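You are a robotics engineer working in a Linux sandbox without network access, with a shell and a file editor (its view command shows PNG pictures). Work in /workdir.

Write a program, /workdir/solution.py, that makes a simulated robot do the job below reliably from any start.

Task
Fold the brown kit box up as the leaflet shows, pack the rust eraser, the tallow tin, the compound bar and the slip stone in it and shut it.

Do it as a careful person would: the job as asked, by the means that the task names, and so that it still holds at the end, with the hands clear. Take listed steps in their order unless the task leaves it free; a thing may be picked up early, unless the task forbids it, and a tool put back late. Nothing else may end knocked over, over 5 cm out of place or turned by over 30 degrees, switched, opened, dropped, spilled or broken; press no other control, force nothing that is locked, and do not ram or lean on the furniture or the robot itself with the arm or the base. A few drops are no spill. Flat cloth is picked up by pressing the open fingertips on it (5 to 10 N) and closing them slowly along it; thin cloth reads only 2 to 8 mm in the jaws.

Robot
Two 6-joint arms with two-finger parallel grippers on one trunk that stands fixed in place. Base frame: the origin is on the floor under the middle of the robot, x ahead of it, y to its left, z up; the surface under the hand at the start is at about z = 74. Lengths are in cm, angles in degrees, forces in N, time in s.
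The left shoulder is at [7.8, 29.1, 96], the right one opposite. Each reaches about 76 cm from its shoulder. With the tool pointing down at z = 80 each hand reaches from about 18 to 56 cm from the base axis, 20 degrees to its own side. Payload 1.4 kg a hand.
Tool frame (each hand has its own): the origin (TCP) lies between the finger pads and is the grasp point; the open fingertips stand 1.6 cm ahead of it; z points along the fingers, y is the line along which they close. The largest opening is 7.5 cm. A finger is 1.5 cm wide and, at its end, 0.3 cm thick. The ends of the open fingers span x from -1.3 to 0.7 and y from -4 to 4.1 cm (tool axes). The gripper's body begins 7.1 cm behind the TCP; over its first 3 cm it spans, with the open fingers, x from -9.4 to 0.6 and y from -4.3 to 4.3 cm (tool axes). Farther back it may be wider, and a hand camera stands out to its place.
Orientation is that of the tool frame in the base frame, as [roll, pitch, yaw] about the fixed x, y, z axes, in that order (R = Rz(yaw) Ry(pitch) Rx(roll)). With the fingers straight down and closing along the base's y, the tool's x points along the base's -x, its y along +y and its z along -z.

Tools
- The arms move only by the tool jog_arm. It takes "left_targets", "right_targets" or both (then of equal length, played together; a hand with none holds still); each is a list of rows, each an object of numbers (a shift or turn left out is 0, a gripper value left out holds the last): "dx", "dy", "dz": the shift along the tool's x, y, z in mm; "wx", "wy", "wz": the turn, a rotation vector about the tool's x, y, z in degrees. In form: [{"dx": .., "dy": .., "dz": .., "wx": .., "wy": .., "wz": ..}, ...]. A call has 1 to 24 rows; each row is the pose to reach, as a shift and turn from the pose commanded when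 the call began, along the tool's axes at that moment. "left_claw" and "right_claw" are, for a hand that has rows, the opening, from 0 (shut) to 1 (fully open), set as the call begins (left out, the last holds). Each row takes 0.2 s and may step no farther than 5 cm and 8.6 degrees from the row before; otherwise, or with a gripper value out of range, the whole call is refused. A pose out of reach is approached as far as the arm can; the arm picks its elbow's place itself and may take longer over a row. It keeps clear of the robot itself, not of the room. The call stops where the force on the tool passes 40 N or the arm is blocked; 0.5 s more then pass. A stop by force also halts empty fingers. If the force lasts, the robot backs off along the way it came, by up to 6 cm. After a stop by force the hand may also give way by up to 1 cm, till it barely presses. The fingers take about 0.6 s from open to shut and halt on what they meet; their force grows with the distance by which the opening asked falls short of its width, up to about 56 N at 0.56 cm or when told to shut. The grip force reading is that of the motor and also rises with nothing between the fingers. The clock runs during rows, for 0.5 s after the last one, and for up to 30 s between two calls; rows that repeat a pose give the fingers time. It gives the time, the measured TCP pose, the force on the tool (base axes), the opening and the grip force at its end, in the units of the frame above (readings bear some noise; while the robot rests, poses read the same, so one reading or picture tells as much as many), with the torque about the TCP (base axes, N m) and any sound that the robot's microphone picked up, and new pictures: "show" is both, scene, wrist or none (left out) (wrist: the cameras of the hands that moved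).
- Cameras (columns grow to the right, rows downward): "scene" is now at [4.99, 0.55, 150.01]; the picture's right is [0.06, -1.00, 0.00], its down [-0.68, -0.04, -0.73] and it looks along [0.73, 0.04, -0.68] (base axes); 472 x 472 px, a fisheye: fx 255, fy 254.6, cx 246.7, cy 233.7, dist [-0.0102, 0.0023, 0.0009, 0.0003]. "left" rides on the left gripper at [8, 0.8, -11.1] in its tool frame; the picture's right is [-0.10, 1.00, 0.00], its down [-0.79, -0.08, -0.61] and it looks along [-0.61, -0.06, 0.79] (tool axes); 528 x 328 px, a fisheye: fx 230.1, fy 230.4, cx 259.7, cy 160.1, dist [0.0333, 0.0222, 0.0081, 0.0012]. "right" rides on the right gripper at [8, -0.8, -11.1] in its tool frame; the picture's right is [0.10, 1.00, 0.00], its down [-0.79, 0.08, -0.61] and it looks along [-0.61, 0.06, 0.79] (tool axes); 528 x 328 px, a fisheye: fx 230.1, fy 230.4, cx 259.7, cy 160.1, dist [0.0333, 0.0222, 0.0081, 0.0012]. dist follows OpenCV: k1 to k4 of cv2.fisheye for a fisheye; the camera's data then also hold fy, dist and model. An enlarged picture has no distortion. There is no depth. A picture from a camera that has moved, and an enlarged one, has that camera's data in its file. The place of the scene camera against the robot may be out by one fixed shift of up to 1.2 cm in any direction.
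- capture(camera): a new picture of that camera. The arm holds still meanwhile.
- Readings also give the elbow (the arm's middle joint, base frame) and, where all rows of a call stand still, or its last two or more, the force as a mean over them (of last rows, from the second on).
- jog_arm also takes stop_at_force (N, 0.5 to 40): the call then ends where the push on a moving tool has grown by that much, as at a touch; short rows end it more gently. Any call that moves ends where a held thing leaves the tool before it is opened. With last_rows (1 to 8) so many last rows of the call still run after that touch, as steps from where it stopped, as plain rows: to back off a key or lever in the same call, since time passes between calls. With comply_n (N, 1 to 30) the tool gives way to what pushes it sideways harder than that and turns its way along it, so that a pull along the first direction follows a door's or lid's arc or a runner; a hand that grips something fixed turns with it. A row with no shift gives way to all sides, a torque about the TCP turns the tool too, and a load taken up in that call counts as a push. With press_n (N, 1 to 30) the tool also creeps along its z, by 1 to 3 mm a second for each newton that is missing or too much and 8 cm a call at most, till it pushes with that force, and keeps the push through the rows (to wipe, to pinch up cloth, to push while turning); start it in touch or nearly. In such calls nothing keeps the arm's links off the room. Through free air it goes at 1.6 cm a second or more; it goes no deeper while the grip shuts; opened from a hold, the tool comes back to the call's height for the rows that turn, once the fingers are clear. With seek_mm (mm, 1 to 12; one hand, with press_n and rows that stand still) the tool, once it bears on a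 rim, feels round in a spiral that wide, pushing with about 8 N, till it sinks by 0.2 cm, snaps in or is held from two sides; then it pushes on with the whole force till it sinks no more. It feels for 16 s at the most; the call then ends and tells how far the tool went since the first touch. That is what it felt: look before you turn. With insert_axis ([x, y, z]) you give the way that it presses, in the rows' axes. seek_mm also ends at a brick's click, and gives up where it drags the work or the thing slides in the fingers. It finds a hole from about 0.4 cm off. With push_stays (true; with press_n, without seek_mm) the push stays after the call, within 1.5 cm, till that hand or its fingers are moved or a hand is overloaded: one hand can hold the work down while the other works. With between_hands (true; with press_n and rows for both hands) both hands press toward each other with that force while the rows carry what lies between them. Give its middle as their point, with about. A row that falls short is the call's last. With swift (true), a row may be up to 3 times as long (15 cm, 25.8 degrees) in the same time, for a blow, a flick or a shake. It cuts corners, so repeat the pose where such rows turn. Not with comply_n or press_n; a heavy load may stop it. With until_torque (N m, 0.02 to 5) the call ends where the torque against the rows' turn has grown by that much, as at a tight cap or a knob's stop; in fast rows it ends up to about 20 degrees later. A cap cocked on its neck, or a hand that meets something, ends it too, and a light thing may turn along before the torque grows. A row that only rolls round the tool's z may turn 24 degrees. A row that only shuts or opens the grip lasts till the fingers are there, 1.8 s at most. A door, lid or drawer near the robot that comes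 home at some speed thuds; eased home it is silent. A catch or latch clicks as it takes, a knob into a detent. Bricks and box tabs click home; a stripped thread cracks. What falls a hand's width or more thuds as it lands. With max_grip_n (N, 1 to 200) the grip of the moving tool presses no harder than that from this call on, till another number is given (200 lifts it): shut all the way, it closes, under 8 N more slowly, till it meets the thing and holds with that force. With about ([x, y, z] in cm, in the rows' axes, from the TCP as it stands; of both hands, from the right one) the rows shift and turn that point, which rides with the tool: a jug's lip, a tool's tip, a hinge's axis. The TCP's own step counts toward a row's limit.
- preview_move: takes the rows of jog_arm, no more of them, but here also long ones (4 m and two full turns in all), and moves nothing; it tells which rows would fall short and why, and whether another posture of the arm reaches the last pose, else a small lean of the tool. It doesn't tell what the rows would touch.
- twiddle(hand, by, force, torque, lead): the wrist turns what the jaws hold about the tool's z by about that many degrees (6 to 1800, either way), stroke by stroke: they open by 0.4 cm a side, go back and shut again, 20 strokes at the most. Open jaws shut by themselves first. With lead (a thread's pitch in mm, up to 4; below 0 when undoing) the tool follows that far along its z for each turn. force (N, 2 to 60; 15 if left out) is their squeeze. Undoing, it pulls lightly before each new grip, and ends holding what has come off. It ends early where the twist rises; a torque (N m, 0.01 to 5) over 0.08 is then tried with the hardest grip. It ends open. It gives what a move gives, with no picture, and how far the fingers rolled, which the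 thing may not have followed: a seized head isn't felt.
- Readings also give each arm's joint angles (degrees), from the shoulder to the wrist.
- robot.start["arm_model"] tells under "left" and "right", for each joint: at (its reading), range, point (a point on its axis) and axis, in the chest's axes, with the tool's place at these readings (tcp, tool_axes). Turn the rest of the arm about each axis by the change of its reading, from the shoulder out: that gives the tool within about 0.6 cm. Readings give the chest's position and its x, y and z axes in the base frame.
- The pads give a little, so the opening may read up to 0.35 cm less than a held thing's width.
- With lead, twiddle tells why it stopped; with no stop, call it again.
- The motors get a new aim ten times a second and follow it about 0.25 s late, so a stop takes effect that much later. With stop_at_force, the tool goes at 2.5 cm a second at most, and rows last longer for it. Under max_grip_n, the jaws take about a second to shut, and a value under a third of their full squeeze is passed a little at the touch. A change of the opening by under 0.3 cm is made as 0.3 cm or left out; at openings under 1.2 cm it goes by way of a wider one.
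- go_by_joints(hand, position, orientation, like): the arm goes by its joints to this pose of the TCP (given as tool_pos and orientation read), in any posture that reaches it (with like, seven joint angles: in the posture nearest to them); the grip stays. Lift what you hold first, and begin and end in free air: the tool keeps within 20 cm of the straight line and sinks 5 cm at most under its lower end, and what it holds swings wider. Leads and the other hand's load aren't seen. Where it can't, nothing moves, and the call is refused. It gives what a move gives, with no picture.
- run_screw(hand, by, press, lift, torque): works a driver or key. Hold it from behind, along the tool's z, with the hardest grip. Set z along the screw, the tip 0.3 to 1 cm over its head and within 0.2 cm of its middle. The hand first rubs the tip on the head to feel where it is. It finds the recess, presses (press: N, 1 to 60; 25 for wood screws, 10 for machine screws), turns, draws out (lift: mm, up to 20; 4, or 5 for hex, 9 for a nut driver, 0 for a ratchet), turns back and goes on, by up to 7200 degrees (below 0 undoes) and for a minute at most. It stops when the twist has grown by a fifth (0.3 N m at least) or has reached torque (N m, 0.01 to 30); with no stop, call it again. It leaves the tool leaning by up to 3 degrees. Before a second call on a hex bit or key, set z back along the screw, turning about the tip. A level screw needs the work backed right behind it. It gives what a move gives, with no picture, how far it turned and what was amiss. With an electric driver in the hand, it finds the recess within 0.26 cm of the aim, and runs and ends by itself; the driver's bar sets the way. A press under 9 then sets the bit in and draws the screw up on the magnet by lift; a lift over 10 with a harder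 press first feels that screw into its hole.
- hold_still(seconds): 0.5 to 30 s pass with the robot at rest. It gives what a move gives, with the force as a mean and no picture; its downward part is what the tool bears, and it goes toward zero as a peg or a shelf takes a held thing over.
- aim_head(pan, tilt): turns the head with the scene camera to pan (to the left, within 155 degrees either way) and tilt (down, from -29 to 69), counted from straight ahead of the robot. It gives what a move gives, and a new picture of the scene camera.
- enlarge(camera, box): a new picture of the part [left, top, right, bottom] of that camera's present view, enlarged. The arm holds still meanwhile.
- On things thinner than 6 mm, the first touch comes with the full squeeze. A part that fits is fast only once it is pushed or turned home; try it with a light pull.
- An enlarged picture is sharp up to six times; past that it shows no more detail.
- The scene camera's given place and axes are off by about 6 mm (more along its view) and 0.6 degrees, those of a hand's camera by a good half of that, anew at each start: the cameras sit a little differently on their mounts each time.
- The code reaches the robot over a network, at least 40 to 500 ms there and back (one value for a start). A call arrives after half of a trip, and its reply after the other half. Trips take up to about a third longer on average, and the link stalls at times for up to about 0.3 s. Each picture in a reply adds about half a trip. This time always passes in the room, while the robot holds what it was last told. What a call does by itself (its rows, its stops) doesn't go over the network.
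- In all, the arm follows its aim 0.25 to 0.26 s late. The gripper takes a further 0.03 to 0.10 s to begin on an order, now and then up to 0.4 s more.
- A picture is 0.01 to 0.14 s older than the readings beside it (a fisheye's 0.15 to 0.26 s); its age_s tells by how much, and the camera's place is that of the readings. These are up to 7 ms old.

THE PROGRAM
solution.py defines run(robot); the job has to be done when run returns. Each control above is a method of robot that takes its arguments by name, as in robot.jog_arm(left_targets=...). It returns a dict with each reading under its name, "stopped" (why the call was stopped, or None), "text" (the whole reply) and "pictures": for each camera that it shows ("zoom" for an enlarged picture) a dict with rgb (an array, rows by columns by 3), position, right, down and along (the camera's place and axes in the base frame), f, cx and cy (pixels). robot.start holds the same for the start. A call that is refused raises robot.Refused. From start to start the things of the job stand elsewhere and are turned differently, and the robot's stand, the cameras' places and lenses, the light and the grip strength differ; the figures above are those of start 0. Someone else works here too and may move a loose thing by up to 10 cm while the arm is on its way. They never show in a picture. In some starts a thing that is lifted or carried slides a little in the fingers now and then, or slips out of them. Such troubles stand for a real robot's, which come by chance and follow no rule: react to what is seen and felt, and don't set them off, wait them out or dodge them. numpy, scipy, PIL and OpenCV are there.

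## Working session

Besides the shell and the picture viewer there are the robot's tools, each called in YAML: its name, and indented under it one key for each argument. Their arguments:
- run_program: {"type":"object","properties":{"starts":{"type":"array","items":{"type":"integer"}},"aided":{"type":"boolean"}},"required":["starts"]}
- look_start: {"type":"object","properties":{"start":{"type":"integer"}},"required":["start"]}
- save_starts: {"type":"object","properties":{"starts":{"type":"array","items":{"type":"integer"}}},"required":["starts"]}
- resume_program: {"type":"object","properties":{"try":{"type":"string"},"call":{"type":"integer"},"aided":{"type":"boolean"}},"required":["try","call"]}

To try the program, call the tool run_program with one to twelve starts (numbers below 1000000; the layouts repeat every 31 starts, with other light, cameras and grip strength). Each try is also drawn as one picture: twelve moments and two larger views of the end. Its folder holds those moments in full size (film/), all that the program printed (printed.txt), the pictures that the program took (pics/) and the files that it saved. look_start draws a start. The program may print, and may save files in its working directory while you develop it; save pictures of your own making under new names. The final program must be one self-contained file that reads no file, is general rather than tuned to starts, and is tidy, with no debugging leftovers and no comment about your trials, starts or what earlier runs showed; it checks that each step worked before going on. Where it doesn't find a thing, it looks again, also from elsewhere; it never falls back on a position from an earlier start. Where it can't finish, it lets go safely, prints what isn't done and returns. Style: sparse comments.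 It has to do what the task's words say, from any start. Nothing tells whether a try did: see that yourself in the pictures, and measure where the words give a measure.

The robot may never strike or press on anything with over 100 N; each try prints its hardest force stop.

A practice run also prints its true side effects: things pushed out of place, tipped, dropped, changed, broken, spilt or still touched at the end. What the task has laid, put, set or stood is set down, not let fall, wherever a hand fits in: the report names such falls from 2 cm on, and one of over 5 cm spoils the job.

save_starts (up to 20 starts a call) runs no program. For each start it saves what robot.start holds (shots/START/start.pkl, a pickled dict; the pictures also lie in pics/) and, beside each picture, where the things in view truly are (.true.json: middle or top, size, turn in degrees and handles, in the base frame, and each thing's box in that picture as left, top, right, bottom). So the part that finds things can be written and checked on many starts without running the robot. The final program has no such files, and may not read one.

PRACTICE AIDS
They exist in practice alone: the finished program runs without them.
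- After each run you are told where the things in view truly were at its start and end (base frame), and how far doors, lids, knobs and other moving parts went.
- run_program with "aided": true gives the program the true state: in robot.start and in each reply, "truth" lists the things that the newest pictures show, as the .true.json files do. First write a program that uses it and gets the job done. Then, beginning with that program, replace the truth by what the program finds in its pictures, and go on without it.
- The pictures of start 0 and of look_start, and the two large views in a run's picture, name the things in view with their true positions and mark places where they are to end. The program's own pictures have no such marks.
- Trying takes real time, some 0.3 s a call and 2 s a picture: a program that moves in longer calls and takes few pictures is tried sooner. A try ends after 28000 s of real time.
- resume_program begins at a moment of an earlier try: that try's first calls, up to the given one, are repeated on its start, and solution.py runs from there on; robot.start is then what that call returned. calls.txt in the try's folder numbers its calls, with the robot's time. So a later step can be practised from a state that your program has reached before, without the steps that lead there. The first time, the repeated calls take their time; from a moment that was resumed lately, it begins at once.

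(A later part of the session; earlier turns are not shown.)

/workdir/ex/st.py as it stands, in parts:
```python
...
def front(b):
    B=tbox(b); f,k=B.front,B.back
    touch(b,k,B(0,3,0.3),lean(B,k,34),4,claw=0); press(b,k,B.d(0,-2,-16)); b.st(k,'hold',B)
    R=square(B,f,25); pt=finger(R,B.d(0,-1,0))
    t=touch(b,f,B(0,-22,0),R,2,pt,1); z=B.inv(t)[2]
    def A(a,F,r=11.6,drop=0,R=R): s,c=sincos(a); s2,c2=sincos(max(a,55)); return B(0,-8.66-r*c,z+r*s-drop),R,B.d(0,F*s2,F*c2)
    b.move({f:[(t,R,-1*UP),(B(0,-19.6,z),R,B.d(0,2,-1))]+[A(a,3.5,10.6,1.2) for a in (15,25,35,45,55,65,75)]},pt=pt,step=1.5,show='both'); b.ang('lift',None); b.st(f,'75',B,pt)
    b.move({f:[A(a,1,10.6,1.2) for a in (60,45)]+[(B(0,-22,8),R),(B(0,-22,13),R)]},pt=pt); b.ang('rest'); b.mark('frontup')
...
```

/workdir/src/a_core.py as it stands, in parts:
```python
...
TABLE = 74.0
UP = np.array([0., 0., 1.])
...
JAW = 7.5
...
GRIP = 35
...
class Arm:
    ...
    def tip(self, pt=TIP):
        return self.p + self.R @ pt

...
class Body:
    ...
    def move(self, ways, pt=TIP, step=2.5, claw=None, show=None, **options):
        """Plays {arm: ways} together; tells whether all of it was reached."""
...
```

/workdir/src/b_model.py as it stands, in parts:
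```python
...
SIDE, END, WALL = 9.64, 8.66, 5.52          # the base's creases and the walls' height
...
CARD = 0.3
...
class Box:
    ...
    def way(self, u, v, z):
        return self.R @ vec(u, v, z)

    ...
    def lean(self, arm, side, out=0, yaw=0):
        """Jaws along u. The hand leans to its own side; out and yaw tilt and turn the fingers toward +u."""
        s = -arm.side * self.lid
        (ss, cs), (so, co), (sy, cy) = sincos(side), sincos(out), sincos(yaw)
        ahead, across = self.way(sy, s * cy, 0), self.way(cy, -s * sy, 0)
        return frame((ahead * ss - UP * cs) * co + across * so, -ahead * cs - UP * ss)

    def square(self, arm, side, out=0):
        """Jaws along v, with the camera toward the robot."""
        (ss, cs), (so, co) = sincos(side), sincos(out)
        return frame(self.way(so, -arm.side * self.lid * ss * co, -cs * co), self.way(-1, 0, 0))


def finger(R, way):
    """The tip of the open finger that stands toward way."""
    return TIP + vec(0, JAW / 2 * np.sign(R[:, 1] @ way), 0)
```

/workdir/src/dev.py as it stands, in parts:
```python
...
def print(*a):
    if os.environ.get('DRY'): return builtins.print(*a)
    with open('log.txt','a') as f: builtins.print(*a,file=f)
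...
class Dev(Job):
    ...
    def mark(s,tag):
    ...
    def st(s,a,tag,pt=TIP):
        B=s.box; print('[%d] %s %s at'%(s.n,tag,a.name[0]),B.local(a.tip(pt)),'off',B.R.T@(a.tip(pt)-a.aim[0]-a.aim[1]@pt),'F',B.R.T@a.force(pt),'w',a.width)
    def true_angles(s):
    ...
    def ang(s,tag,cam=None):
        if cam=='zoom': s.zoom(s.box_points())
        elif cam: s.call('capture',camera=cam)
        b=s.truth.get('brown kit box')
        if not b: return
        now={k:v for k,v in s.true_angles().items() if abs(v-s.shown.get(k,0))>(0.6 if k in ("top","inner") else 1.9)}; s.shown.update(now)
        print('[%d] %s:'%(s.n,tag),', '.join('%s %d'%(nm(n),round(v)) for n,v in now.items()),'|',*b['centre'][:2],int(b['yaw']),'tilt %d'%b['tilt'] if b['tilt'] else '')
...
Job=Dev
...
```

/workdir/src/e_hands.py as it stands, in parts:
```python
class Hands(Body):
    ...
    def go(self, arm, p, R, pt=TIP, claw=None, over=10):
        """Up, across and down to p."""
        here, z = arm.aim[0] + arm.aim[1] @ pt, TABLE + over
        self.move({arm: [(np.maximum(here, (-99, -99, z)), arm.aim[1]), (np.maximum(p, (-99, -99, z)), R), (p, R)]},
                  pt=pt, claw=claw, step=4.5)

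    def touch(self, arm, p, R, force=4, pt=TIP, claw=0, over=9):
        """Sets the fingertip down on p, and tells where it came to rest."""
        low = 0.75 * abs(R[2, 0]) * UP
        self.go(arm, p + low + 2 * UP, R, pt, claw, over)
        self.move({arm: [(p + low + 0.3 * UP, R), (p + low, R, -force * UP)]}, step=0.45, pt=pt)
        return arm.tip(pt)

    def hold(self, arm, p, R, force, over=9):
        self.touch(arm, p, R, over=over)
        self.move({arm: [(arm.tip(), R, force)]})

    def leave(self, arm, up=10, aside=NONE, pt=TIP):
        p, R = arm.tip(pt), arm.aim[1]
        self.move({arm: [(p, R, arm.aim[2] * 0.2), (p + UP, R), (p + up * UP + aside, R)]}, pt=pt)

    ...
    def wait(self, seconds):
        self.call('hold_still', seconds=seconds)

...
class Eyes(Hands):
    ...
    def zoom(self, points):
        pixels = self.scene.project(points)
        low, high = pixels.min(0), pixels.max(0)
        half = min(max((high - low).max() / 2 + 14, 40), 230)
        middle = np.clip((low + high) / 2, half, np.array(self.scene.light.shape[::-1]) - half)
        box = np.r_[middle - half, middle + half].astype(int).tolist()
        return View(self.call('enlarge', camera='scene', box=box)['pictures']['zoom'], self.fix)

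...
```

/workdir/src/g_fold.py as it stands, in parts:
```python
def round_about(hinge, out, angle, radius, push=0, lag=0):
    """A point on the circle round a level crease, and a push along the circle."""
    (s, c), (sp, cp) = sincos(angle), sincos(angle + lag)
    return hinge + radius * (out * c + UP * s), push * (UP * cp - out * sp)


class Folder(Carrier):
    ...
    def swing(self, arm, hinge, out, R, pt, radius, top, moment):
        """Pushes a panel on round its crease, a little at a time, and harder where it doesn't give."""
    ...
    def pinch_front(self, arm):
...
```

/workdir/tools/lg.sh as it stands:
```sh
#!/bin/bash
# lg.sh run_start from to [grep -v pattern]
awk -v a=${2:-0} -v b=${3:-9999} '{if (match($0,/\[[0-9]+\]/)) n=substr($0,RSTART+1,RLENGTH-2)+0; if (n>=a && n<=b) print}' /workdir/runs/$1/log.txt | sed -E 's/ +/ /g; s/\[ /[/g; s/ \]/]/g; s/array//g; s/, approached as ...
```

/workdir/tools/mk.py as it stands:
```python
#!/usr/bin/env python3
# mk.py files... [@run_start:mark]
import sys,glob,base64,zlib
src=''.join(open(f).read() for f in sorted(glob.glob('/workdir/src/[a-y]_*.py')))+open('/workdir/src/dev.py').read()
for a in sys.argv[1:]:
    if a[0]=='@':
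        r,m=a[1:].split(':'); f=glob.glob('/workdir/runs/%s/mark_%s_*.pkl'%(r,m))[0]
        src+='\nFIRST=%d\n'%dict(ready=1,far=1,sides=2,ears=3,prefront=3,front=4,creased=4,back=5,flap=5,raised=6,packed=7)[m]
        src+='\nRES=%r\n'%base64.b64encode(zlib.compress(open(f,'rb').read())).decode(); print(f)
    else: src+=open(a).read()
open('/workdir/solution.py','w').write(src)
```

```bash
cd /workdir && ls runs | tail -20; tools/lg.sh 049_start7 28 260 'over|look|rolled|pinch|press|releas|SOUND|up' | head -60
```

```text
047_start22
047_start27
048_start20
048_start23
048_start5
048_start7
049_start7
050_start7
051_start7
052_start7
053_start7
054_start7
055_start7
056_start7
057_start7
058_start1
058_start20
058_start23
058_start5
059_start23
[66] look (41.3 -5.7 0) n=182: lid 0, wing+ 1, side- 1 | 41.8 -5.2 0 
[87] over: side+ 139, ear+- -8, ear++ -8 | 41.7 -5.2 0 
[87] over r at [6.4 -3.7 3] off [0.1 0 0.3] F [-4.4 0.5 -8.3] w 7.5
[92] look (41.3 -5.7 -0) n=194: ear+- -1 | 41.7 -5.2 0 
 [98] the left forearm leant on something, up to 5 N
 [101] the left forearm leant on something, up to 5 N
[106] look (41.3 -5.7 1) n=205: side- 13 | 41.8 -5.2 1 
[125] over: side- 142, ear-- -17, ear-+ -17 | 41.8 -5.2 1 
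[125] over r at [-6.1 -3.1 3.4] off [0.3 0.3 0.6] F [4.4 1.1 -10.3] w 7.5
[130] look (41.4 -5.7 2) n=222: ear-- -8, side- 85, ear-+ -8 | 41.8 -5.2 2 
[138] pinched: ear-- 172 | 42.6 -5.1 3 
[138] pinched r at [-9.1 -5.2 3.1] off [-0.1 -0.2 0.3] F [-0.2 1.5 -3.3] w 1.2
[143] look (42.1 -5.6 3) n=235: ear-- 93 | 42.5 -5.1 3 
[151] pinched: ear+- 168 | 42.4 -4.8 1 
[151] pinched r at [9.3 -5.3 3.1] off [0.2 -0.3 0.3] F [-0.7 0.8 -1.8] w 1.17
[156] look (42.0 -5.3 1) n=218: ear+- 93 | 42.4 -4.8 1 
[164] pinched: ear++ 165 | 42.5 -5.0 2 
[164] pinched l at [9.3 5.1 3.5] off [0.3 0.1 0.7] F [0.1 -1 -2.1] w 1.23
[169] look (41.9 -5.6 3) n=238: | 42.3 -5.1 3 
[177] pinched: ear-+ 166 | 42.8 -5.5 0 
[177] pinched l at [-9 5.1 3.3] off [0.1 0.1 0.5] F [0.3 -1.9 -3.5] w 1.2
[182] look (42.3 -5.9 0) n=243: ear-+ 91 | 42.8 -5.4 0 
[196] look (42.4 -6.0 1) n=231: front 9 | 42.9 -5.5 1 
[208] rolled: top 78, inner 40, front 82, side+ 91, side- 91 | 42.9 -5.5 1 
[208] rolled r at [0.2 -5.3 4.2] off [0.2 1.4 1.1] F [0.3 -6 -9.5] w 7.5
[212] pinched: top 80, inner 86, front 90, ear-- 90, ear+- 91, side+ 89, side- 89 | 42.9 -5.9 1 
[212] pinch r at [0.2 -8.4 3.8] off [0.2 -0.1 2.3] F [0.3 1 -20.1] w 1.29
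[217] pressed: inner 65, front 24, top 58, ear+- 89, side+ 84, side- 86 | 42.9 -5.9 1 
[217] pressed r at [-0.7 -8.6 1.8] off [-0.7 -0.6 -3.8] F [-1.1 -0.6 -4.5] w 0.0
[221] look (42.4 -6.4 1) n=204: inner 49, top 45, front 38 | 42.9 -5.9 1 
```

```bash
cd /workdir && tools/lg.sh 053_start7 0 260 'over|look|rolled|pinch|press|releas|SOUND|up' | head -40; for r in 050 051 052; do echo $r; tools/lg.sh ${r}_start7 0 260 'rolled:|pinched:|pressed:|released:|SOUND' | head -10; done
```

```text
 SOUND 220 click, click
[221] pinched: inner 100 | 42.8 -6.0 1 
[221] pinch r at [0.1 -8.9 1.1] off [0 0.1 -0.1] F [-0.5 -0.1 -9.8] w 0.93
[224] released: top 80 | 42.8 -6.0 1 
[228] pressed: | 42.8 -6.0 1 
[228] pressed r at [-0.5 -8.2 5.7] off [-0.2 0.3 -0.3] F [0 -0.6 -16.8] w 0.0
[230] pressed: top 82, inner 97 | 42.8 -6.0 1 
[230] pressed r at [-0.8 -8.2 5.4] off [-0.3 0 -0.3] F [-0.3 -0.2 -29] w 0.0
[234] look (42.4 -6.5 1) n=260: | 42.8 -6.0 1 
[251] look (42.4 -6.6 1) n=160: | 42.8 -6.1 1 
[253] look (42.3 -6.6 1) n=158: | 42.8 -6.1 1 
050
[208] rolled: top 70, inner 19, front 85 | 42.9 -5.5 1 
[210] rolled: top 85, inner 28, front 83, ear-- 91, side+ 90, side- 90 | 42.9 -5.5 1 
[212] rolled: front 88, top 74, inner 77, ear+- 90 | 42.9 -5.5 1 
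[214] pinched: inner 88, top 80 | 42.8 -5.8 1 
[216] pinched: inner 108, front 90, top 72, side+ 88, side- 88 | 42.8 -5.8 1 
[219] released: | 42.8 -5.8 1 
[223] pressed: inner 106 | 42.8 -5.8 1 
051
[208] rolled: top 69, inner 20, front 85 | 42.9 -5.5 1 
[210] rolled: top 84, inner 32, front 83, ear+- 90, side+ 90, side- 90 | 42.9 -5.5 1 
[212] rolled: front 87, top 70, inner 78, ear-- 90 | 42.9 -5.5 1 
[214] pinched: inner 90, front 89, top 79 | 42.8 -5.7 1 
[216] pinched: inner 109, top 71, side- 88 | 42.9 -5.7 1 
[219] released: inner 68, top 43, front 65, side+ 87 | 42.9 -5.7 1 
[223] pressed: inner 70, top 46, front 52, side- 86 | 42.9 -5.7 1 
[225] pressed: inner 73, front 56, ear-- 95, ear+- 99, side+ 89, side- 90 | 42.8 -5.7 1 
052
[208] rolled: top 76, inner 14, front 86, side+ 86 | 42.9 -5.5 1 
[210] rolled: top 86, inner 27, front 83, ear-- 89, ear+- 90, side+ 90, side- 90 | 42.9 -5.5 1 
[212] rolled: front 88, inner 73, top 84 | 42.9 -5.5 1 
[214] pinched: inner 86, top 81 | 42.8 -6.0 1 tilt 1
[231] released: top 78 | 42.8 -6.0 1 
```

```bash
cd /workdir && for s in 20 5; do echo == $s; tools/lg.sh 058_start$s 28 400 'over:|rolled:|pinched:.*(top|inner)|pressed:|released:|SOUND|look.*side.=' | head -22; done; ls ex | tr '\n' ' '
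```

```text
== 20
[68] look (41.7 5.7 2) q=0.99 side+=9: lid 0, back 0 | 41.5 5.1 -178 
[89] over: side+ 138, ear+- -7, ear++ -6 | 41.5 5.1 -178 
[94] look (41.7 5.7 2) q=0.99 side+=83: | 41.5 5.1 -178 
[108] look (41.6 5.8 1) q=0.99 side-=10: wing- 7, back 0 | 41.5 5.2 -179 
[128] over: side- 142, ear-- -16, ear-+ -16 | 41.6 5.2 -179 
[133] look (41.7 5.8 0) q=0.98 side-=84: ear-- -7 | 41.6 5.2 -179 
[211] rolled: top 56, inner 34, ear-- 103, ear+- 98 | 43.1 5.3 179 
[213] rolled: top 48, inner 77, ear-- 95, ear+- 94 | 43.1 5.3 179 
[215] rolled: top 49, inner 95, ear-- 90, ear+- 90, side+ 86 | 43.1 5.3 179 
[222] pinched: inner 119, top 60, side+ 88 | 43.2 5.6 179 
[225] released: inner 70, top 34, front 52, side+ 83 | 43.2 5.6 179 
[229] pressed: inner 83, top 36, front 56, ear-- 94, ear+- 99, side+ 88, side- 89 | 43.2 5.6 179 
[231] pressed: top 38 | 43.2 5.6 179 
[243] rolled: front 22 | 43.2 5.6 179 
[245] rolled: front 15, top 33 | 43.2 5.6 179 
[247] rolled: front 32 | 43.2 5.6 179 
[254] pinched: top 7, front 87, inner -1 | 43.3 5.7 179 
[257] released: inner 23, top 19, front 64 | 43.3 5.7 179 
[261] pressed: inner 44, top 30, side+ 77, front 33 | 39.6 5.9 122 tilt 1
[263] pressed: inner 75, top 28, front 0 | 39.8 5.1 121 tilt 2
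== 5
[91] look (41.9 -6.3 3) q=0.79 side+=6: wing+ 1, side- 1, back 0 | 41.7 -6.9 3 
[109] over: side+ 136, ear+- -3, ear++ -3 | 41.7 -6.9 3 
[114] look (41.7 -6.3 2) q=0.82 side+=82: | 41.7 -6.9 3 
[140] look (49.7 -5.6 -2) q=0.98 side-=0: side- 0 | 49.6 -6.1 -2 
[154] look (49.7 -5.3 -5) q=0.99 side-=0: side- 0, back 0 | 49.6 -5.9 -5 
[180] look (49.7 -5.7 -5) q=0.99 side-=0: side- 0, back 0 | 49.7 -6.3 -4 
[196] over: side- 135 | 50.7 -6.7 -2 
[201] look (50.7 -6.1 -2) q=0.99 side-=79: side- 80 | 50.7 -6.7 -2 
[357] rolled: top 54, inner 20, front 93, ear-- 107, ear+- 107 | 48.0 -6.7 0 
[359] rolled: top 39, inner 51, ear-- 105, ear+- 105 | 48.0 -6.7 0 
[361] rolled: top 34, inner 61 | 48.0 -6.7 0 
[368] pinched: top 49, inner 116, front 90, ear-- 90, ear+- 90, side- 87, side+ 87 | 48.0 -6.7 0 
[371] released: inner 68, top 26, front 52, side- 81, side+ 82 | 48.0 -6.7 0 
[375] pressed: inner 87, top 31, front 41 | 48.0 -6.7 0 
[377] pressed: inner 90, top 32, ear+- 92, ear-- 93, side- 85, side+ 85 | 48.0 -6.8 0 
[389] rolled: inner 70, front 21 | 48.0 -5.8 -1 
[391] rolled: front 29, inner 68 | 48.0 -5.8 -1 
[393] rolled: | 48.0 -5.9 -1 
[400] pinched: top 7, front 85, inner 1 | 48.3 -6.1 0 
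d1.py e1.py e10.py e11.py e12.py e13.py e14.py e15.py e16.py e17.py e18.py e19.py e2.py e20.py e21.py e22.py e3.py e4.py e5.py e6.py e7.py e8.py e9.py lid.py lid2.py p1.py r1.py r2.py r3.py r4.py r5.py st.py 
```

```bash
cd /workdir && cat > ex/c1.py <<'EOF'

def run(robot):
    j=Job(robot)
    B=j.box; s=1
    arm,holder=j.front,j.back
    j.hold(holder, B(-3, 4, CARD), B.lean(holder, 34, 10), B.way(3 * s, 0, -16))
    R=B.lean(arm, 35, -13 * s, 15 * s); out=B.way(s,0,0); hinge=B(s*SIDE,-3.5,0.5); pt=finger(R,out); radius=0.72*WALL
    for top,secs in ((140,15),(140,30),(140,60),(140,120),(150,1),(150,30)):
        j.go(arm,round_about(hinge,out,60,radius)[0],R,pt,claw=1)
        j.swing(arm,hinge,out,R,pt,radius,top,17)
        j.ang('over',arm.name); j.st(arm,'over',pt)
        while secs>0:
            j.wait(min(secs,30)); secs-=30
        j.ang('held',arm.name)
        rows = [round_about(hinge, out, a, radius, 1.5) for a in (top - 5, (top + 85) / 2, 90)]
        j.move({arm: [(p, R, force) for p, force in rows] + [(hinge + 2.5 * out + z * UP, R) for z in (5, 10)]}, pt=pt, step=1.5)
        j.shown={}; j.ang('free',arm.name); print(j.true_angles().get(('side',1)))
    j.wait(30); j.ang('later',arm.name); print(j.true_angles().get(('side',1)))
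EOF
python3 tools/mk.py ex/c1.py @058_start1:far
```

```text
/workdir/runs/058_start1/mark_far_82.pkl
```

resume_program:
  try: "058_start1"
  call: 82
  aided: true

```text
start 1: the program ran to its end; ended at 599 s after 90 calls; force stops 0; side effects: care box is still touched; picture: runs/060_start1/film.png
truly, at the start (base frame, cm): brown kit box middle [43.0, -5.8, 74.1], turned 5.0 degrees; rust eraser middle [28.8, 29.8, 75.0], turned -16.0 degrees; brown kit box inside top [43.0, -5.7, 74.3], turned 5.0 degrees; tallow tin middle [32.6, -39.8, 75.0], turned 162.0 degrees; compound bar middle [45.7, 39.8, 75.0], turned -84.0 degrees; slip stone middle [56.1, -33.9, 74.9], turned 162.0 degrees; brown kit box left front ear middle [31.7, -18.2, 74.1], turned to -0.0 degrees (shut 90.0, open 0.0); brown kit box left side middle [30.7, -7.0, 74.1], turned to 0.0 degrees (shut 90.0, open 0.0); brown kit box left back ear middle [29.6, 4.2, 74.1], turned to 0.0 degrees (shut 90.0, open 0.0); brown kit box left lid wing middle [29.6, 15.7, 74.1], turned to 0.0 degrees (shut 90.0, open 0.0); brown kit box front wall middle [44.1, -17.2, 74.1], turned to -0.0 degrees (shut 90.0, open 0.0); brown kit box wall top middle [44.4, -20.3, 74.1], turned to -0.0 degrees (shut 90.0, open 0.0); brown kit box inner wall middle [44.7, -23.3, 74.1], turned to -0.0 degrees (shut 90.0, open 0.0); brown kit box back wall middle [41.9, 5.5, 74.1], turned to -0.0 degrees (shut 90.0, open 0.0); brown kit box lid middle [40.9, 16.4, 74.1], turned to 0.0 degrees (shut 90.0, open 0.0); brown kit box lid flap middle [39.9, 26.8, 74.1], turned to 0.0 degrees (shut 90.0, open 0.0)
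truly, at the end (base frame, cm): brown kit box middle [41.4, -6.1, 74.1], turned 1.0 degrees; rust eraser middle [32.6, 38.7, 75.0], turned 18.0 degrees; brown kit box inside top [41.4, -5.9, 74.3], turned 1.0 degrees; tallow tin middle [32.6, -39.8, 75.0], turned 162.0 degrees; compound bar middle [45.7, 39.8, 75.0], turned -84.0 degrees; slip stone middle [56.1, -33.9, 74.9], turned 162.0 degrees; brown kit box back wall middle [41.2, 5.4, 74.1], turned to 0.1 degrees (shut 90.0, open 0.0); brown kit box right side middle [51.2, -5.8, 76.9], turned to 87.2 degrees (shut 90.0, open 0.0); brown kit box left back ear middle [28.8, 4.9, 74.2], turned to 0.0 degrees (shut 90.0, open 0.0); brown kit box left side middle [29.0, -6.4, 74.2], turned to 0.7 degrees (shut 90.0, open 0.0); brown kit box right front ear middle [52.1, -17.0, 76.9], turned to -12.8 degrees (shut 90.0, open 0.0); brown kit box right back ear middle [51.6, 5.4, 76.9], turned to -12.8 degrees (shut 90.0, open 0.0); brown kit box front wall middle [41.7, -17.5, 74.2], turned to -0.0 degrees (shut 90.0, open 0.0); brown kit box lid middle [40.9, 16.3, 74.2], turned to -0.1 degrees (shut 90.0, open 0.0); brown kit box wall top middle [41.8, -20.6, 74.2], turned to 0.0 degrees (shut 90.0, open 0.0); brown kit box left lid wing middle [29.5, 16.3, 74.2], turned to 0.1 degrees (shut 90.0, open 0.0)
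truly, parts that move: brown kit box left front ear turns from 90 (shut) to 0 (open) degrees: -0 at the start, -0 to 0.1 on the way, 0 at the end; brown kit box left side turns from 90 (shut) to 0 (open) degrees: 0 at the start, 0 to 6.3 on the way, 0.7 at the end; brown kit box left back ear turns from 90 (shut) to 0 (open) degrees: 0 at the start, 0 to 0 on the way, 0 at the end; brown kit box left lid wing turns from 90 (shut) to 0 (open) degrees: 0 at the start, 0 to 0.1 on the way, 0.1 at the end; brown kit box front wall turns from 90 (shut) to 0 (open) degrees: -0 at the start, -0 to 0.2 on the way, -0 at the end; brown kit box wall top turns from 90 (shut) to 0 (open) degrees: -0 at the start, -0 to 0.1 on the way, 0 at the end; brown kit box inner wall turns from 90 (shut) to 0 (open) degrees: -0 at the start, -0 to -0 on the way, -0 at the end; brown kit box back wall turns from 90 (shut) to 0 (open) degrees: -0 at the start, -0 to 11.2 on the way, 0.1 at the end
```

```bash
cd /workdir && tools/lg.sh 060_start1 | cut -c1-110 | sed 's/wing.*|/|/' ; cat runs/060_start1/log.txt | grep -E '^[0-9]'
```

```text
[94] over: ear+- -6 | 41.6 -6.1 3 
[94] over r at [6.7 -4 3.2] off [0.1 -0.5 0.1] F [-4.3 1.1 -7.4] w 7.49
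[96] held: | 41.6 -6.1 3 
[98] free: side+ 82 | 41.6 -6.1 3 
82.5
[106] over: side+ 137, ear+- -4, ear++ -4 | 41.6 -6.1 3 
[106] over r at [6.8 -3.8 3.2] off [0.2 -0.3 0.2] F [-3.8 0.7 -6.5] w 7.49
[108] held: | 41.6 -6.1 3 
[110] free: side+ 82 | 41.6 -6.1 3 
82.5
[117] over: side+ 137, ear+- -4, ear++ -4 | 41.6 -6.1 2 
[117] over r at [6.7 -3.9 3.3] off [0.1 -0.4 0.2] F [-3.1 1.1 -6.4] w 7.49
[120] held: | 41.5 -6.1 2 
[122] free: side+ 82 | 41.5 -6.1 2 
82.5
[128] over: side+ 136, ear+- -3, ear++ -3 | 41.5 -6.1 2 
[128] over r at [6.8 -3.9 3.2] off [0.2 -0.4 0.2] F [-3 0.9 -5.1] w 7.49
[133] held: | 41.5 -6.1 2 
[135] free: side+ 82 | 41.5 -6.1 2 
82.5
[148] over: side+ 141, ear+- -13, ear++ -13 | 41.5 -6.1 2 
[148] over r at [6.4 -3.8 2.7] off [0.2 -0.3 0.2] F [-5.4 0.7 -11.2] w 7.49
[150] held: | 41.5 -6.1 2 
[152] free: side+ 84 | 41.5 -6.1 2 
83.9
[166] over: side+ 142, ear+- -17, ear++ -17 | 41.4 -6.1 2 
[166] over r at [6.2 -3.9 2.6] off [0 -0.4 0.1] F [-5.6 0.9 -13.2] w 7.49
[168] held: side+ 146, ear+- -28, ear++ -28 | 41.4 -6.1 1 
[170] free: side+ 87, ear+- -13, ear++ -13 | 41.4 -6.1 1 
87.2
[172] later: | 41.4 -6.1 1 
87.2
82.5
82.5
82.5
82.5
83.9
87.2
87.2
```

```bash
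cd /workdir && tools/lg.sh 052_start7 200 216 'rolled r|up' ; cat > ex/f1.py <<'EOF'

def lift_front(j):
    self=j
    B, arm, holder = self.box, self.front, self.back
    out = B.way(0, -1, 0)
    self.hold(holder, B(0, 3, CARD), B.lean(holder, 34), 3 * out - 16 * UP)
    R = B.square(arm, 25)
    pt = finger(R, out)
    start = self.touch(arm, B(0, -22, 0), R, 2, pt, claw=1)
    hinge = B(0, -END, start[2] - TABLE)
    rows = [round_about(hinge - 1.2 * UP, out, a, 10.6, 3.5, max(55 - a, 0)) for a in range(15, 76, 10)]
    self.move({arm: [(start, R, -UP), (hinge + 10.9 * out, R, -2 * out - UP)] + [(p, R, force) for p, force in rows]},
              pt=pt, step=1.5)
    self.move({arm: [(p, R) for p, _ in rows[-2:-5:-1]] + [(B(0, -22, 8), R), (B(0, -22, 13), R)]}, pt=pt)
    self.ang('lifted',arm.name)

def roll(j,reach,stages):
    self=j
    B, arm, holder = self.box, self.front, self.back
    out = B.way(0, -1, 0)
    R = B.square(arm, 35)
    pt = finger(R, -out) - 0.3 * R.T @ out
    rows = [round_about(B(0, -END, 0.5), out, a, reach, push) for a, push in ((25, 0), (45, 1.5), (60, 2.5), (75, 3), (90, 3.5))]
    self.go(arm, B(0, -21.5, 4), R, pt, claw=1, over=13)
    self.move({arm: [(p, R, force) for p, force in rows]}, pt=pt, step=1.5)
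    self.ang('up', arm.name); self.st(arm, 'up', pt)
    for angle, v, radius, push, side, lag in stages:
        p,force=round_about(B(0, v, 6), out, angle, radius, push, -lag)
        self.move({arm: [(p, B.square(arm, side), force)]*2}, pt=pt, step=1)
        self.ang('rolled %d'%angle, arm.name); self.st(arm, 'rolled', pt)
EOF
cat > ex/f2.py <<'EOF'

def run(robot):
    j=Job(robot)
    lift_front(j)
    roll(j,8.3,[(100,-8.4,2.8,8,35,0),(120,-8.4,2.8,9,30,0),(150,-8.6,2.8,9,22,0),(170,-9.0,2.8,9,15,0),(185,-9.3,2.8,10,12,0),(200,-9.2,3.0,10,8,20),(215,-8.8,3.3,10,3,30),(230,-8.5,3.6,9,0,35),(242,-8.4,3.8,8,0,40)])
    j.pinch_front(j.front)
    j.leave(j.back)
    j.ang('end','scene')
EOF
python3 tools/mk.py ex/f1.py ex/f2.py @058_start1:prefront
```

```text
[206] up: inner 6, top 7, back 0, front 88 | 42.9 -5.5 1 
[206] up r at [0.3 -7.5 11.4] off [0.3 1.1 1.4] F [-1.1 1.1 -2] w 7.5
[208] rolled r at [0.3 -3.5 6] off [0.3 0.9 0] F [-0.7 -1 -5.3] w 7.5
[210] rolled r at [0.3 -4.1 4.2] off [0.3 0.8 0.2] F [-0.6 -1.4 -8.1] w 7.5
[212] rolled r at [0.1 -6.2 1.3] off [0.1 0.2 -1.2] F [-0.7 -4 -2] w 7.5
/workdir/runs/058_start1/mark_prefront_201.pkl
```

resume_program:
  try: "058_start1"
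  call: 201
  aided: true

```text
start 1: the program ran to its end; ended at 555 s after 48 calls; force stops 0; side effects: none; picture: runs/061_start1/film.png
truly, at the start (base frame, cm): brown kit box middle [43.0, -5.8, 74.1], turned 5.0 degrees; rust eraser middle [28.8, 29.8, 75.0], turned -16.0 degrees; brown kit box inside top [43.0, -5.7, 74.3], turned 5.0 degrees; tallow tin middle [32.6, -39.8, 75.0], turned 162.0 degrees; compound bar middle [45.7, 39.8, 75.0], turned -84.0 degrees; slip stone middle [56.1, -33.9, 74.9], turned 162.0 degrees; brown kit box left front ear middle [31.7, -18.2, 74.1], turned to -0.0 degrees (shut 90.0, open 0.0); brown kit box left side middle [30.7, -7.0, 74.1], turned to 0.0 degrees (shut 90.0, open 0.0); brown kit box left back ear middle [29.6, 4.2, 74.1], turned to 0.0 degrees (shut 90.0, open 0.0); brown kit box left lid wing middle [29.6, 15.7, 74.1], turned to 0.0 degrees (shut 90.0, open 0.0); brown kit box front wall middle [44.1, -17.2, 74.1], turned to -0.0 degrees (shut 90.0, open 0.0); brown kit box wall top middle [44.4, -20.3, 74.1], turned to -0.0 degrees (shut 90.0, open 0.0); brown kit box inner wall middle [44.7, -23.3, 74.1], turned to -0.0 degrees (shut 90.0, open 0.0); brown kit box back wall middle [41.9, 5.5, 74.1], turned to -0.0 degrees (shut 90.0, open 0.0); brown kit box lid middle [40.9, 16.4, 74.1], turned to 0.0 degrees (shut 90.0, open 0.0); brown kit box lid flap middle [39.9, 26.8, 74.1], turned to 0.0 degrees (shut 90.0, open 0.0)
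truly, at the end (base frame, cm): brown kit box middle [41.9, -6.8, 74.1], turned -1.0 degrees; rust eraser middle [32.6, 38.7, 75.0], turned 18.0 degrees; brown kit box inside top [41.9, -6.6, 74.3], turned -1.0 degrees; tallow tin middle [32.6, -39.8, 75.0], turned 162.0 degrees; compound bar middle [45.7, 39.8, 75.0], turned -84.0 degrees; slip stone middle [56.1, -33.9, 74.9], turned 162.0 degrees; brown kit box inner wall middle [41.8, -16.4, 80.6], turned to 43.1 degrees (shut 90.0, open 0.0); brown kit box wall top middle [41.8, -18.8, 78.8], turned to 52.3 degrees (shut 90.0, open 0.0); brown kit box left back ear middle [35.0, 1.6, 77.2], turned to 90.3 degrees (shut 90.0, open 0.0); brown kit box front wall middle [41.8, -17.2, 76.3], turned to 51.8 degrees (shut 90.0, open 0.0); brown kit box right back ear middle [49.1, 1.4, 77.2], turned to 90.9 degrees (shut 90.0, open 0.0); brown kit box back wall middle [42.1, 4.6, 74.2], turned to 0.1 degrees (shut 90.0, open 0.0); brown kit box left side middle [32.0, -6.7, 76.9], turned to 83.7 degrees (shut 90.0, open 0.0); brown kit box left front ear middle [34.8, -14.9, 77.2], turned to 92.8 degrees (shut 90.0, open 0.0); brown kit box right front ear middle [48.9, -15.2, 77.2], turned to 90.5 degrees (shut 90.0, open 0.0); brown kit box right side middle [51.9, -6.9, 76.9], turned to 83.0 degrees (shut 90.0, open 0.0)
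truly, parts that move: brown kit box left front ear turns from 90 (shut) to 0 (open) degrees: -0 at the start, -10.4 to 167.4 on the way, 92.8 at the end; brown kit box left side turns from 90 (shut) to 0 (open) degrees: 0 at the start, 0 to 139.7 on the way, 83.7 at the end; brown kit box left back ear turns from 90 (shut) to 0 (open) degrees: 0 at the start, -10.3 to 164.9 on the way, 90.3 at the end; brown kit box left lid wing turns from 90 (shut) to 0 (open) degrees: 0 at the start, 0 to 4.4 on the way, 4.1 at the end; brown kit box front wall turns from 90 (shut) to 0 (open) degrees: -0 at the start, -0.1 to 92.4 on the way, 51.8 at the end; brown kit box wall top turns from 90 (shut) to 0 (open) degrees: -0 at the start, -0 to 92.6 on the way, 52.3 at the end; brown kit box inner wall turns from 90 (shut) to 0 (open) degrees: -0 at the start, -0 to 74.9 on the way, 43.1 at the end; brown kit box back wall turns from 90 (shut) to 0 (open) degrees: -0 at the start, -2.3 to 2.2 on the way, 0.1 at the end
```

```bash
cd /workdir && tools/lg.sh $(ls runs | tail -1)
```

```text
[209] lifted: inner 1, top 1, front 33 | 41.9 -6.2 -1 
[212] up: inner 3, top 4, front 89 | 41.9 -6.2 -1 
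[212] up r at [0.1 -8.4 9] off [0.1 0.3 0.2] F [-0.5 2.6 -0.4] w 7.45
[214] rolled 100: top 11, inner 9, front 92, ear-- 105, ear+- 103 | 41.9 -6.2 -1 
[214] rolled r at [-0.1 -6.9 9.5] off [-0.1 1 0.7] F [-0.5 4.8 -1.6] w 7.45
[216] rolled 120: top 23, inner 13, ear-- 112, ear+- 108 | 41.9 -6.2 -1 
[216] rolled r at [-0.2 -5.9 8.9] off [-0.2 1.1 0.5] F [-0.6 4.2 -4.3] w 7.45
[218] rolled 150: top 47, ear-- 108, ear+- 105 | 41.9 -6.2 -1 
[218] rolled r at [-0.1 -5 7.6] off [-0.1 1.2 0.2] F [-0.6 0.7 -6.5] w 7.49
[220] rolled 170: top 59, inner 15, front 89, ear-- 95, ear+- 96 | 41.9 -6.2 -1 
[220] rolled r at [-0 -5.2 6.8] off [-0 1 0.3] F [-0.2 -0.7 -8.8] w 7.49
[222] rolled 185: top 67, inner 23, front 84, ear-- 89, ear+- 89 | 41.9 -6.2 -1 
[222] rolled r at [-0.1 -5.7 6.1] off [-0.1 0.8 0.4] F [-0.1 -2.4 -10.5] w 7.49
[224] rolled 200: top 64, inner 44, side+ 85 | 41.9 -6.2 -1 
[224] rolled r at [-0.1 -5.6 5.2] off [-0.1 0.8 0.3] F [-0.3 -1.4 -10.7] w 7.49
[226] rolled 215: top 78, front 88, inner 62, side- 88, side+ 88 | 41.9 -6.2 -1 
[226] rolled r at [-0.1 -6.1 3.4] off [-0.1 -0 -0.7] F [-0.6 -1.9 -7.6] w 7.49
[228] rolled 230: top 91, inner 65 | 41.9 -6.2 -1 
[228] rolled r at [-0.2 -6.7 2.6] off [-0.2 -0.5 -0.7] F [-0.6 -2.3 -6.7] w 7.49
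[230] rolled 242: top 93, inner 69 | 41.9 -6.2 -1 
[230] rolled r at [-0.2 -6.9 2.2] off [-0.2 -0.3 -0.4] F [-0.4 -2.9 -6.1] w 7.49
[237] pinched: inner 75, top 89 | 41.9 -6.8 -1 
[237] pinch r at [-0.1 -8.5 2.5] off [0.1 0 0.1] F [-0.3 -0.2 -11.3] w 1.84
[240] released: inner 43, top 52, front 52, side- 84, side+ 83 | 41.9 -6.8 -1 
[242] on top r at [0 -8.1 6.5] off [0.1 0 0.7] F [0.4 -0.4 -7.6] w 0.0
[244] pressed: inner 51, top 63, ear-- 93, ear+- 94 | 41.9 -6.8 -1 
[244] pressed r at [-0.1 -7.8 6.2] off [-0.1 0.2 -0.3] F [-0.3 -0.6 -17.3] w 0.0
[246] pressed: inner 54, top 64, front 58, ear-- 100, ear+- 102, side- 89, side+ 89 | 41.9 -6.8 -1 
[246] pressed r at [-0.2 -7.2 5.5] off [-0.1 0.7 -0.7] F [-0.4 -0.8 -27.3] w 0.0
[249] end: inner 43, top 52, front 52, side- 84, ear-- 93, ear+- 90, side+ 83 | 41.9 -6.8 -1 
```

```bash
cd /workdir && tools/lg.sh 050_start7 211 230; echo; tools/lg.sh 052_start7 211 240;  cat ex/r5.py | head -30; ls runs/061_start1/pics | tail -20
```

```text
[212] rolled: front 88, top 74, inner 77, ear+- 90 | 42.9 -5.5 1 
[212] rolled r at [0.2 -5.8 1.7] off [0.2 0.6 -0.8] F [-0.5 -4.5 -3] w 7.5
[214] pinched: inner 88, top 80 | 42.8 -5.8 1 
[214] pinch r at [0.1 -8.2 1.7] off [0.1 0 -0.5] F [-0.3 -0.5 -1.9] w 1.77
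[216] pinched: inner 108, front 90, top 72, side+ 88, side- 88 | 42.8 -5.8 1 
[216] pinch r at [0.1 -8.6 1.3] off [-0 -0.4 -0.4] F [-0.4 0.2 -24.8] w 0.87
[219] released: | 42.8 -5.8 1 
[221] on top r at [-0.1 -7.9 5.2] off [-0.1 -0 -0.5] F [-0.3 -0.1 -2.1] w 0.0
[223] pressed: inner 106 | 42.8 -5.8 1 
[223] pressed r at [-0.4 -7.2 1.7] off [-0.4 0.7 -3.5] F [-1 -2.5 -7.1] w 0.0
[227] look (42.4 -6.3 1) n=255: | 42.8 -5.8 1 
MARK front 227

[212] rolled: front 88, inner 73, top 84 | 42.9 -5.5 1 
[212] rolled r at [0.1 -6.2 1.3] off [0.1 0.2 -1.2] F [-0.7 -4 -2] w 7.5
[214] pinched: inner 86, top 81 | 42.8 -6.0 1 tilt 1
[214] pinch r at [-0 -8.4 2.1] off [-0 -0.2 -0.7] F [-0.4 -0.3 0.8] w 1.8
MARK pinch 214
[216] pinched 35 5: inner 109, top 71 | 42.8 -6.0 1 
[216] pinch r at [0.1 -8.8 1.8] off [0.1 -0.4 -0.3] F [-0.3 0.5 -3.7] w 0.87
[218] pinched 35 28: top 72 | 42.8 -6.0 1 
[218] pinch r at [0.1 -9 1.4] off [0 -0.2 -0.4] F [-0.3 -0 -26.6] w 0.87
[220] pinched 28 28: inner 108, top 72 | 42.8 -6.0 1 
[220] pinch r at [0.1 -9 1.3] off [-0 -0.1 -0.1] F [-0 -0.1 -27.7] w 0.87
[222] pinched 22 26: inner 105, top 75 | 42.8 -6.0 1 
[222] pinch r at [0.1 -9 1.3] off [0 -0 0] F [0.1 -0 -25.8] w 0.9
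[224] pinched 16 20: inner 102, top 78 | 42.8 -6.0 1 
[224] pinch r at [0.1 -9 1.2] off [-0 0.1 -0.1] F [-0.3 -0.1 -19.8] w 0.9
[226] pinched 10 13: | 42.8 -6.0 1 
[226] pinch r at [0.1 -8.9 1.3] off [0 0.1 0.1] F [-0.4 -0 -13.6] w 0.93
[228] pinched 5 7: inner 101, top 79 | 42.8 -6.0 1 
[228] pinch r at [0.1 -8.9 1.2] off [0 0 -0.1] F [-0.6 -0.1 -7] w 0.93
[231] released: top 78 | 42.8 -6.0 1 
def run(robot):
    b=Dev(robot)
    b.pack(); b.mark('packed'); b.shut()
266_right.json
266_right.png
268_right.json
268_right.png
270_right.json
270_right.png
272_right.json
272_right.png
274_right.json
274_right.png
281_right.json
281_right.png
285_right.json
285_right.png
289_right.json
289_right.png
291_right.json
291_right.png
294_scene.json
294_scene.png
```

```bash
cd /workdir && python3 - <<'EOF'
from PIL import Image
import glob
d='runs/061_start1/pics/'
ims=[Image.open(d+n+'_right.png') for n in ('270','274','281','285')]
W,H=ims[0].size
o=Image.new('RGB',(2*W,2*H))
for i,m in enumerate(ims): o.paste(m,((i%2)*W,(i//2)*H))
o.save('/tmp/m.png')
z=sorted(glob.glob('runs/058_start1/pics/*zoom.png'))
print(z[:8])
EOF
```

```text
['runs/058_start1/pics/003_zoom.png', 'runs/058_start1/pics/004_zoom.png', 'runs/058_start1/pics/005_zoom.png', 'runs/058_start1/pics/006_zoom.png', 'runs/058_start1/pics/021_zoom.png', 'runs/058_start1/pics/037_zoom.png', 'runs/058_start1/pics/049_zoom.png', 'runs/058_start1/pics/057_zoom.png']
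```

View /tmp/m.png

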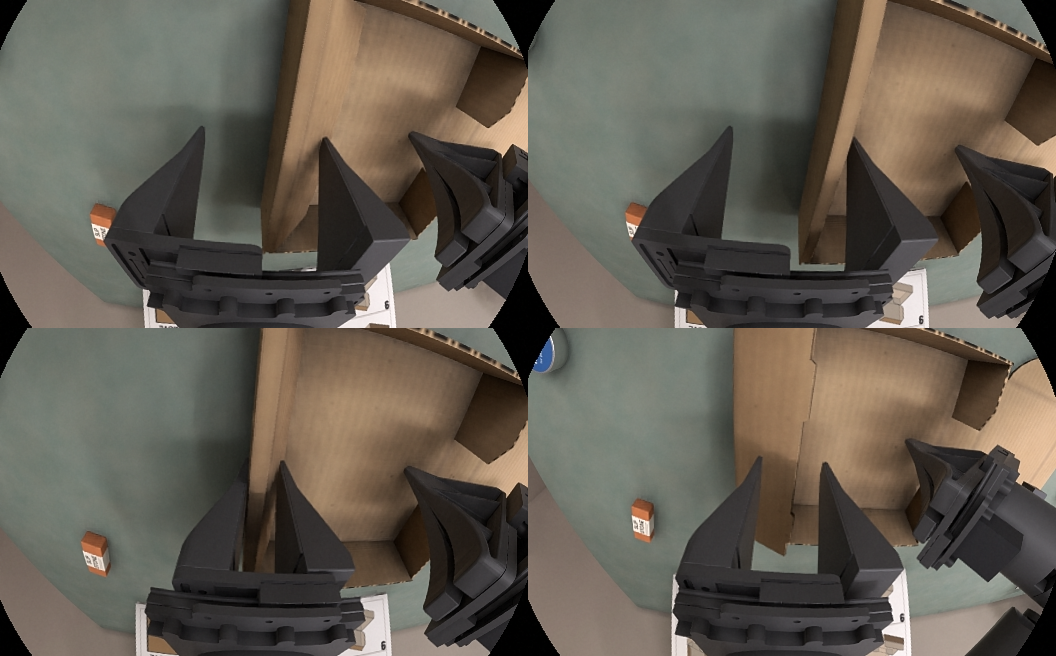

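```bash
cd /workdir && sed -i "s/packed=7)\[m\]/packed=7).get(m,0)/" tools/mk.py && cat >> ex/f1.py <<'EOF'

def log(j,tag):
    j.ang(tag, j.front.name); j.st(j.front,tag)
ROLL=[(100,-8.4,2.8,8,35,0),(120,-8.4,2.8,9,30,0),(150,-8.6,2.8,9,22,0),(170,-9.0,2.8,9,15,0),(185,-9.3,2.8,10,12,0),(200,-9.2,3.0,10,8,20),(215,-8.8,3.3,10,3,30),(230,-8.5,3.6,9,0,35),(242,-8.4,3.8,8,0,40)]
EOF
cat > ex/f2.py <<'EOF'

def run(robot):
    j=Job(robot)
    lift_front(j)
    roll(j,8.3,ROLL)
    j.mark('rolled')
    B,arm=j.box,j.front
    R = B.square(arm, 0)
    j.move({arm: [(B(0, -8.2, 2.8), R)] * 4}, claw=1.8 / JAW, step=1); log(j,'1.8')
    for grip in (4,8,15,35):
        j.move({arm: [(arm.tip(), R)] * 7}, claw=0, max_grip_n=grip); log(j,'grip %d'%grip)
    for grip, force in ((GRIP, 27), (22, 26), (16, 22), (8, 10)):
        j.move({arm: [(arm.tip(), R, -force * UP)] * 5}, claw=0, max_grip_n=grip); log(j,'push %d'%grip)
    j.move({arm: [(arm.tip(), R)] * 2})
    j.move({arm: [(arm.tip(), R)] * 4}, claw=0.3, max_grip_n=200); log(j,'open')
EOF
python3 tools/mk.py ex/f1.py ex/f2.py @058_start1:prefront
```

```text
/workdir/runs/058_start1/mark_prefront_201.pkl
```

resume_program:
  try: "058_start1"
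  call: 201
  aided: true

```text
start 1: the program ran to its end; ended at 551 s after 50 calls; force stops 0; side effects: care box is still touched; care box front is still touched; care box inner is still touched; picture: runs/062_start1/film.png
truly, at the start (base frame, cm): brown kit box middle [43.0, -5.8, 74.1], turned 5.0 degrees; rust eraser middle [28.8, 29.8, 75.0], turned -16.0 degrees; brown kit box inside top [43.0, -5.7, 74.3], turned 5.0 degrees; tallow tin middle [32.6, -39.8, 75.0], turned 162.0 degrees; compound bar middle [45.7, 39.8, 75.0], turned -84.0 degrees; slip stone middle [56.1, -33.9, 74.9], turned 162.0 degrees; brown kit box left front ear middle [31.7, -18.2, 74.1], turned to -0.0 degrees (shut 90.0, open 0.0); brown kit box left side middle [30.7, -7.0, 74.1], turned to 0.0 degrees (shut 90.0, open 0.0); brown kit box left back ear middle [29.6, 4.2, 74.1], turned to 0.0 degrees (shut 90.0, open 0.0); brown kit box left lid wing middle [29.6, 15.7, 74.1], turned to 0.0 degrees (shut 90.0, open 0.0); brown kit box front wall middle [44.1, -17.2, 74.1], turned to -0.0 degrees (shut 90.0, open 0.0); brown kit box wall top middle [44.4, -20.3, 74.1], turned to -0.0 degrees (shut 90.0, open 0.0); brown kit box inner wall middle [44.7, -23.3, 74.1], turned to -0.0 degrees (shut 90.0, open 0.0); brown kit box back wall middle [41.9, 5.5, 74.1], turned to -0.0 degrees (shut 90.0, open 0.0); brown kit box lid middle [40.9, 16.4, 74.1], turned to 0.0 degrees (shut 90.0, open 0.0); brown kit box lid flap middle [39.9, 26.8, 74.1], turned to 0.0 degrees (shut 90.0, open 0.0)
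truly, at the end (base frame, cm): brown kit box middle [41.9, -6.8, 74.1], turned -1.0 degrees; rust eraser middle [32.6, 38.7, 75.0], turned 18.0 degrees; brown kit box inside top [41.9, -6.7, 74.3], turned -1.0 degrees; tallow tin middle [32.6, -39.8, 75.0], turned 162.0 degrees; compound bar middle [45.7, 39.8, 75.0], turned -84.0 degrees; slip stone middle [56.1, -33.9, 74.9], turned 162.0 degrees; brown kit box inner wall middle [41.8, -13.9, 77.2], turned to 75.8 degrees (shut 90.0, open 0.0); brown kit box wall top middle [41.8, -15.3, 79.7], turned to 82.9 degrees (shut 90.0, open 0.0); brown kit box front wall middle [41.8, -15.6, 76.9], turned to 88.5 degrees (shut 90.0, open 0.0); brown kit box left front ear middle [35.0, -15.1, 77.0], turned to 89.5 degrees (shut 90.0, open 0.0); brown kit box back wall middle [42.1, 4.6, 74.1], turned to 0.1 degrees (shut 90.0, open 0.0); brown kit box right front ear middle [48.6, -15.3, 77.0], turned to 89.5 degrees (shut 90.0, open 0.0); brown kit box left back ear middle [35.2, 1.5, 77.0], turned to 90.2 degrees (shut 90.0, open 0.0); brown kit box right back ear middle [48.8, 1.3, 77.0], turned to 90.9 degrees (shut 90.0, open 0.0); brown kit box left side middle [32.2, -6.7, 76.9], turned to 88.6 degrees (shut 90.0, open 0.0); brown kit box right side middle [51.6, -7.0, 76.9], turned to 88.6 degrees (shut 90.0, open 0.0)
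truly, parts that move: brown kit box left front ear turns from 90 (shut) to 0 (open) degrees: -0 at the start, -0 to 112 on the way, 89.5 at the end; brown kit box left side turns from 90 (shut) to 0 (open) degrees: 0 at the start, 0 to 89.6 on the way, 88.6 at the end; brown kit box left back ear turns from 90 (shut) to 0 (open) degrees: 0 at the start, 0 to 90.4 on the way, 90.2 at the end; brown kit box left lid wing turns from 90 (shut) to 0 (open) degrees: 0 at the start, 0 to 4.1 on the way, 4.1 at the end; brown kit box front wall turns from 90 (shut) to 0 (open) degrees: -0 at the start, -0 to 92.4 on the way, 88.5 at the end; brown kit box wall top turns from 90 (shut) to 0 (open) degrees: -0 at the start, -0 to 93.6 on the way, 82.9 at the end; brown kit box inner wall turns from 90 (shut) to 0 (open) degrees: -0 at the start, -0 to 83.7 on the way, 75.8 at the end; brown kit box back wall turns from 90 (shut) to 0 (open) degrees: -0 at the start, -0.1 to 0.1 on the way, 0.1 at the end
```

```bash
cd /workdir && tools/lg.sh $(ls runs | tail -1) 226
```

```text
[226] rolled 215: top 86, front 88, inner 54, side- 89, side+ 89 | 41.9 -6.2 -1 
[226] rolled r at [-0 -6.1 3.4] off [-0 -0 -0.7] F [-0.5 -1.9 -7.1] w 7.49
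[228] rolled 230: top 89, inner 64 | 41.9 -6.2 -1 
[228] rolled r at [-0.1 -6.6 2.7] off [-0.1 -0.4 -0.5] F [-0.7 -2.2 -7.6] w 7.49
[230] rolled 242: top 94, inner 68 | 41.9 -6.2 -1 
[230] rolled r at [-0.1 -6.9 2.2] off [-0.1 -0.3 -0.4] F [-0.4 -3 -6.1] w 7.49
MARK rolled 230
[232] 1.8: inner 70, top 92 | 41.9 -6.8 -1 
[232] 1.8 r at [-0.1 -8.5 2.7] off [-0.1 -0.3 -0.1] F [-0.7 -0 -0.6] w 1.91
[234] grip 4: | 41.9 -6.8 -1 
[234] grip 4 r at [-0.1 -8.5 2.7] off [0 -0 0] F [-0.3 -0.2 -0.3] w 1.91
[236] grip 8: | 41.9 -6.8 -1 
[236] grip 8 r at [-0.1 -8.5 2.7] off [0 -0 0] F [-0.3 -0.2 -0.3] w 1.91
[238] grip 15: inner 72, top 91 | 41.9 -6.8 -1 
[238] grip 15 r at [-0.1 -8.5 2.7] off [-0 -0 -0] F [-0.4 -0.2 -0.4] w 1.87
[240] grip 35: inner 81, top 84 | 41.9 -6.8 -1 
[240] grip 35 r at [-0.1 -8.5 2.7] off [0 -0 0] F [-0.4 -0.3 -0.5] w 1.73
[242] push 35: inner 83, top 83 | 41.9 -6.8 -1 
[242] push 35 r at [-0.1 -8.6 2.3] off [-0 -0.1 -0.4] F [-0.4 -0.2 -25.7] w 1.66
[244] push 22: inner 83 | 41.9 -6.8 -1 
[244] push 22 r at [-0.1 -8.6 2.3] off [0 -0 -0] F [-0.2 -0.1 -26.4] w 1.66
[246] push 16: | 41.9 -6.8 -1 
[246] push 16 r at [-0.1 -8.6 2.3] off [0 -0 0] F [-0.2 -0.1 -22.6] w 1.66
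[248] push 8: | 41.9 -6.8 -1 
[248] push 8 r at [-0 -8.7 2.5] off [0.1 -0 0.2] F [-0.2 -0.1 -11.3] w 1.69
[251] open: inner 76 | 41.9 -6.8 -1 
[251] open r at [-0 -8.6 2.9] off [0.1 0.1 0.2] F [-0.1 -0.3 -1.1] w 2.12
```

```bash
cd /workdir && cat > ex/f3.py <<'EOF'

def run(robot):
    j=Job(robot)
    B,arm=j.box,j.front
    R = B.square(arm, 0)
    j.move({arm: [(B(0, -8.2, 1.5), R)] * 4}, claw=2.4 / JAW, step=1); log(j,'2.4')
    for grip in (35,200):
        j.move({arm: [(arm.tip(), R)] * 7}, claw=0, max_grip_n=grip); log(j,'grip %d'%grip)
    for grip, force in ((GRIP, 27), (22, 26), (16, 22), (8, 10)):
        j.move({arm: [(arm.tip(), R, -force * UP)] * 5}, claw=0, max_grip_n=grip); log(j,'push %d'%grip)
    j.move({arm: [(arm.tip(), R)] * 2})
    j.move({arm: [(arm.tip(), R)] * 4}, claw=0.3, max_grip_n=200); log(j,'open')
EOF
python3 tools/mk.py ex/f1.py ex/f3.py @062_start1:rolled
```

```text
/workdir/runs/062_start1/mark_rolled_230.pkl
```

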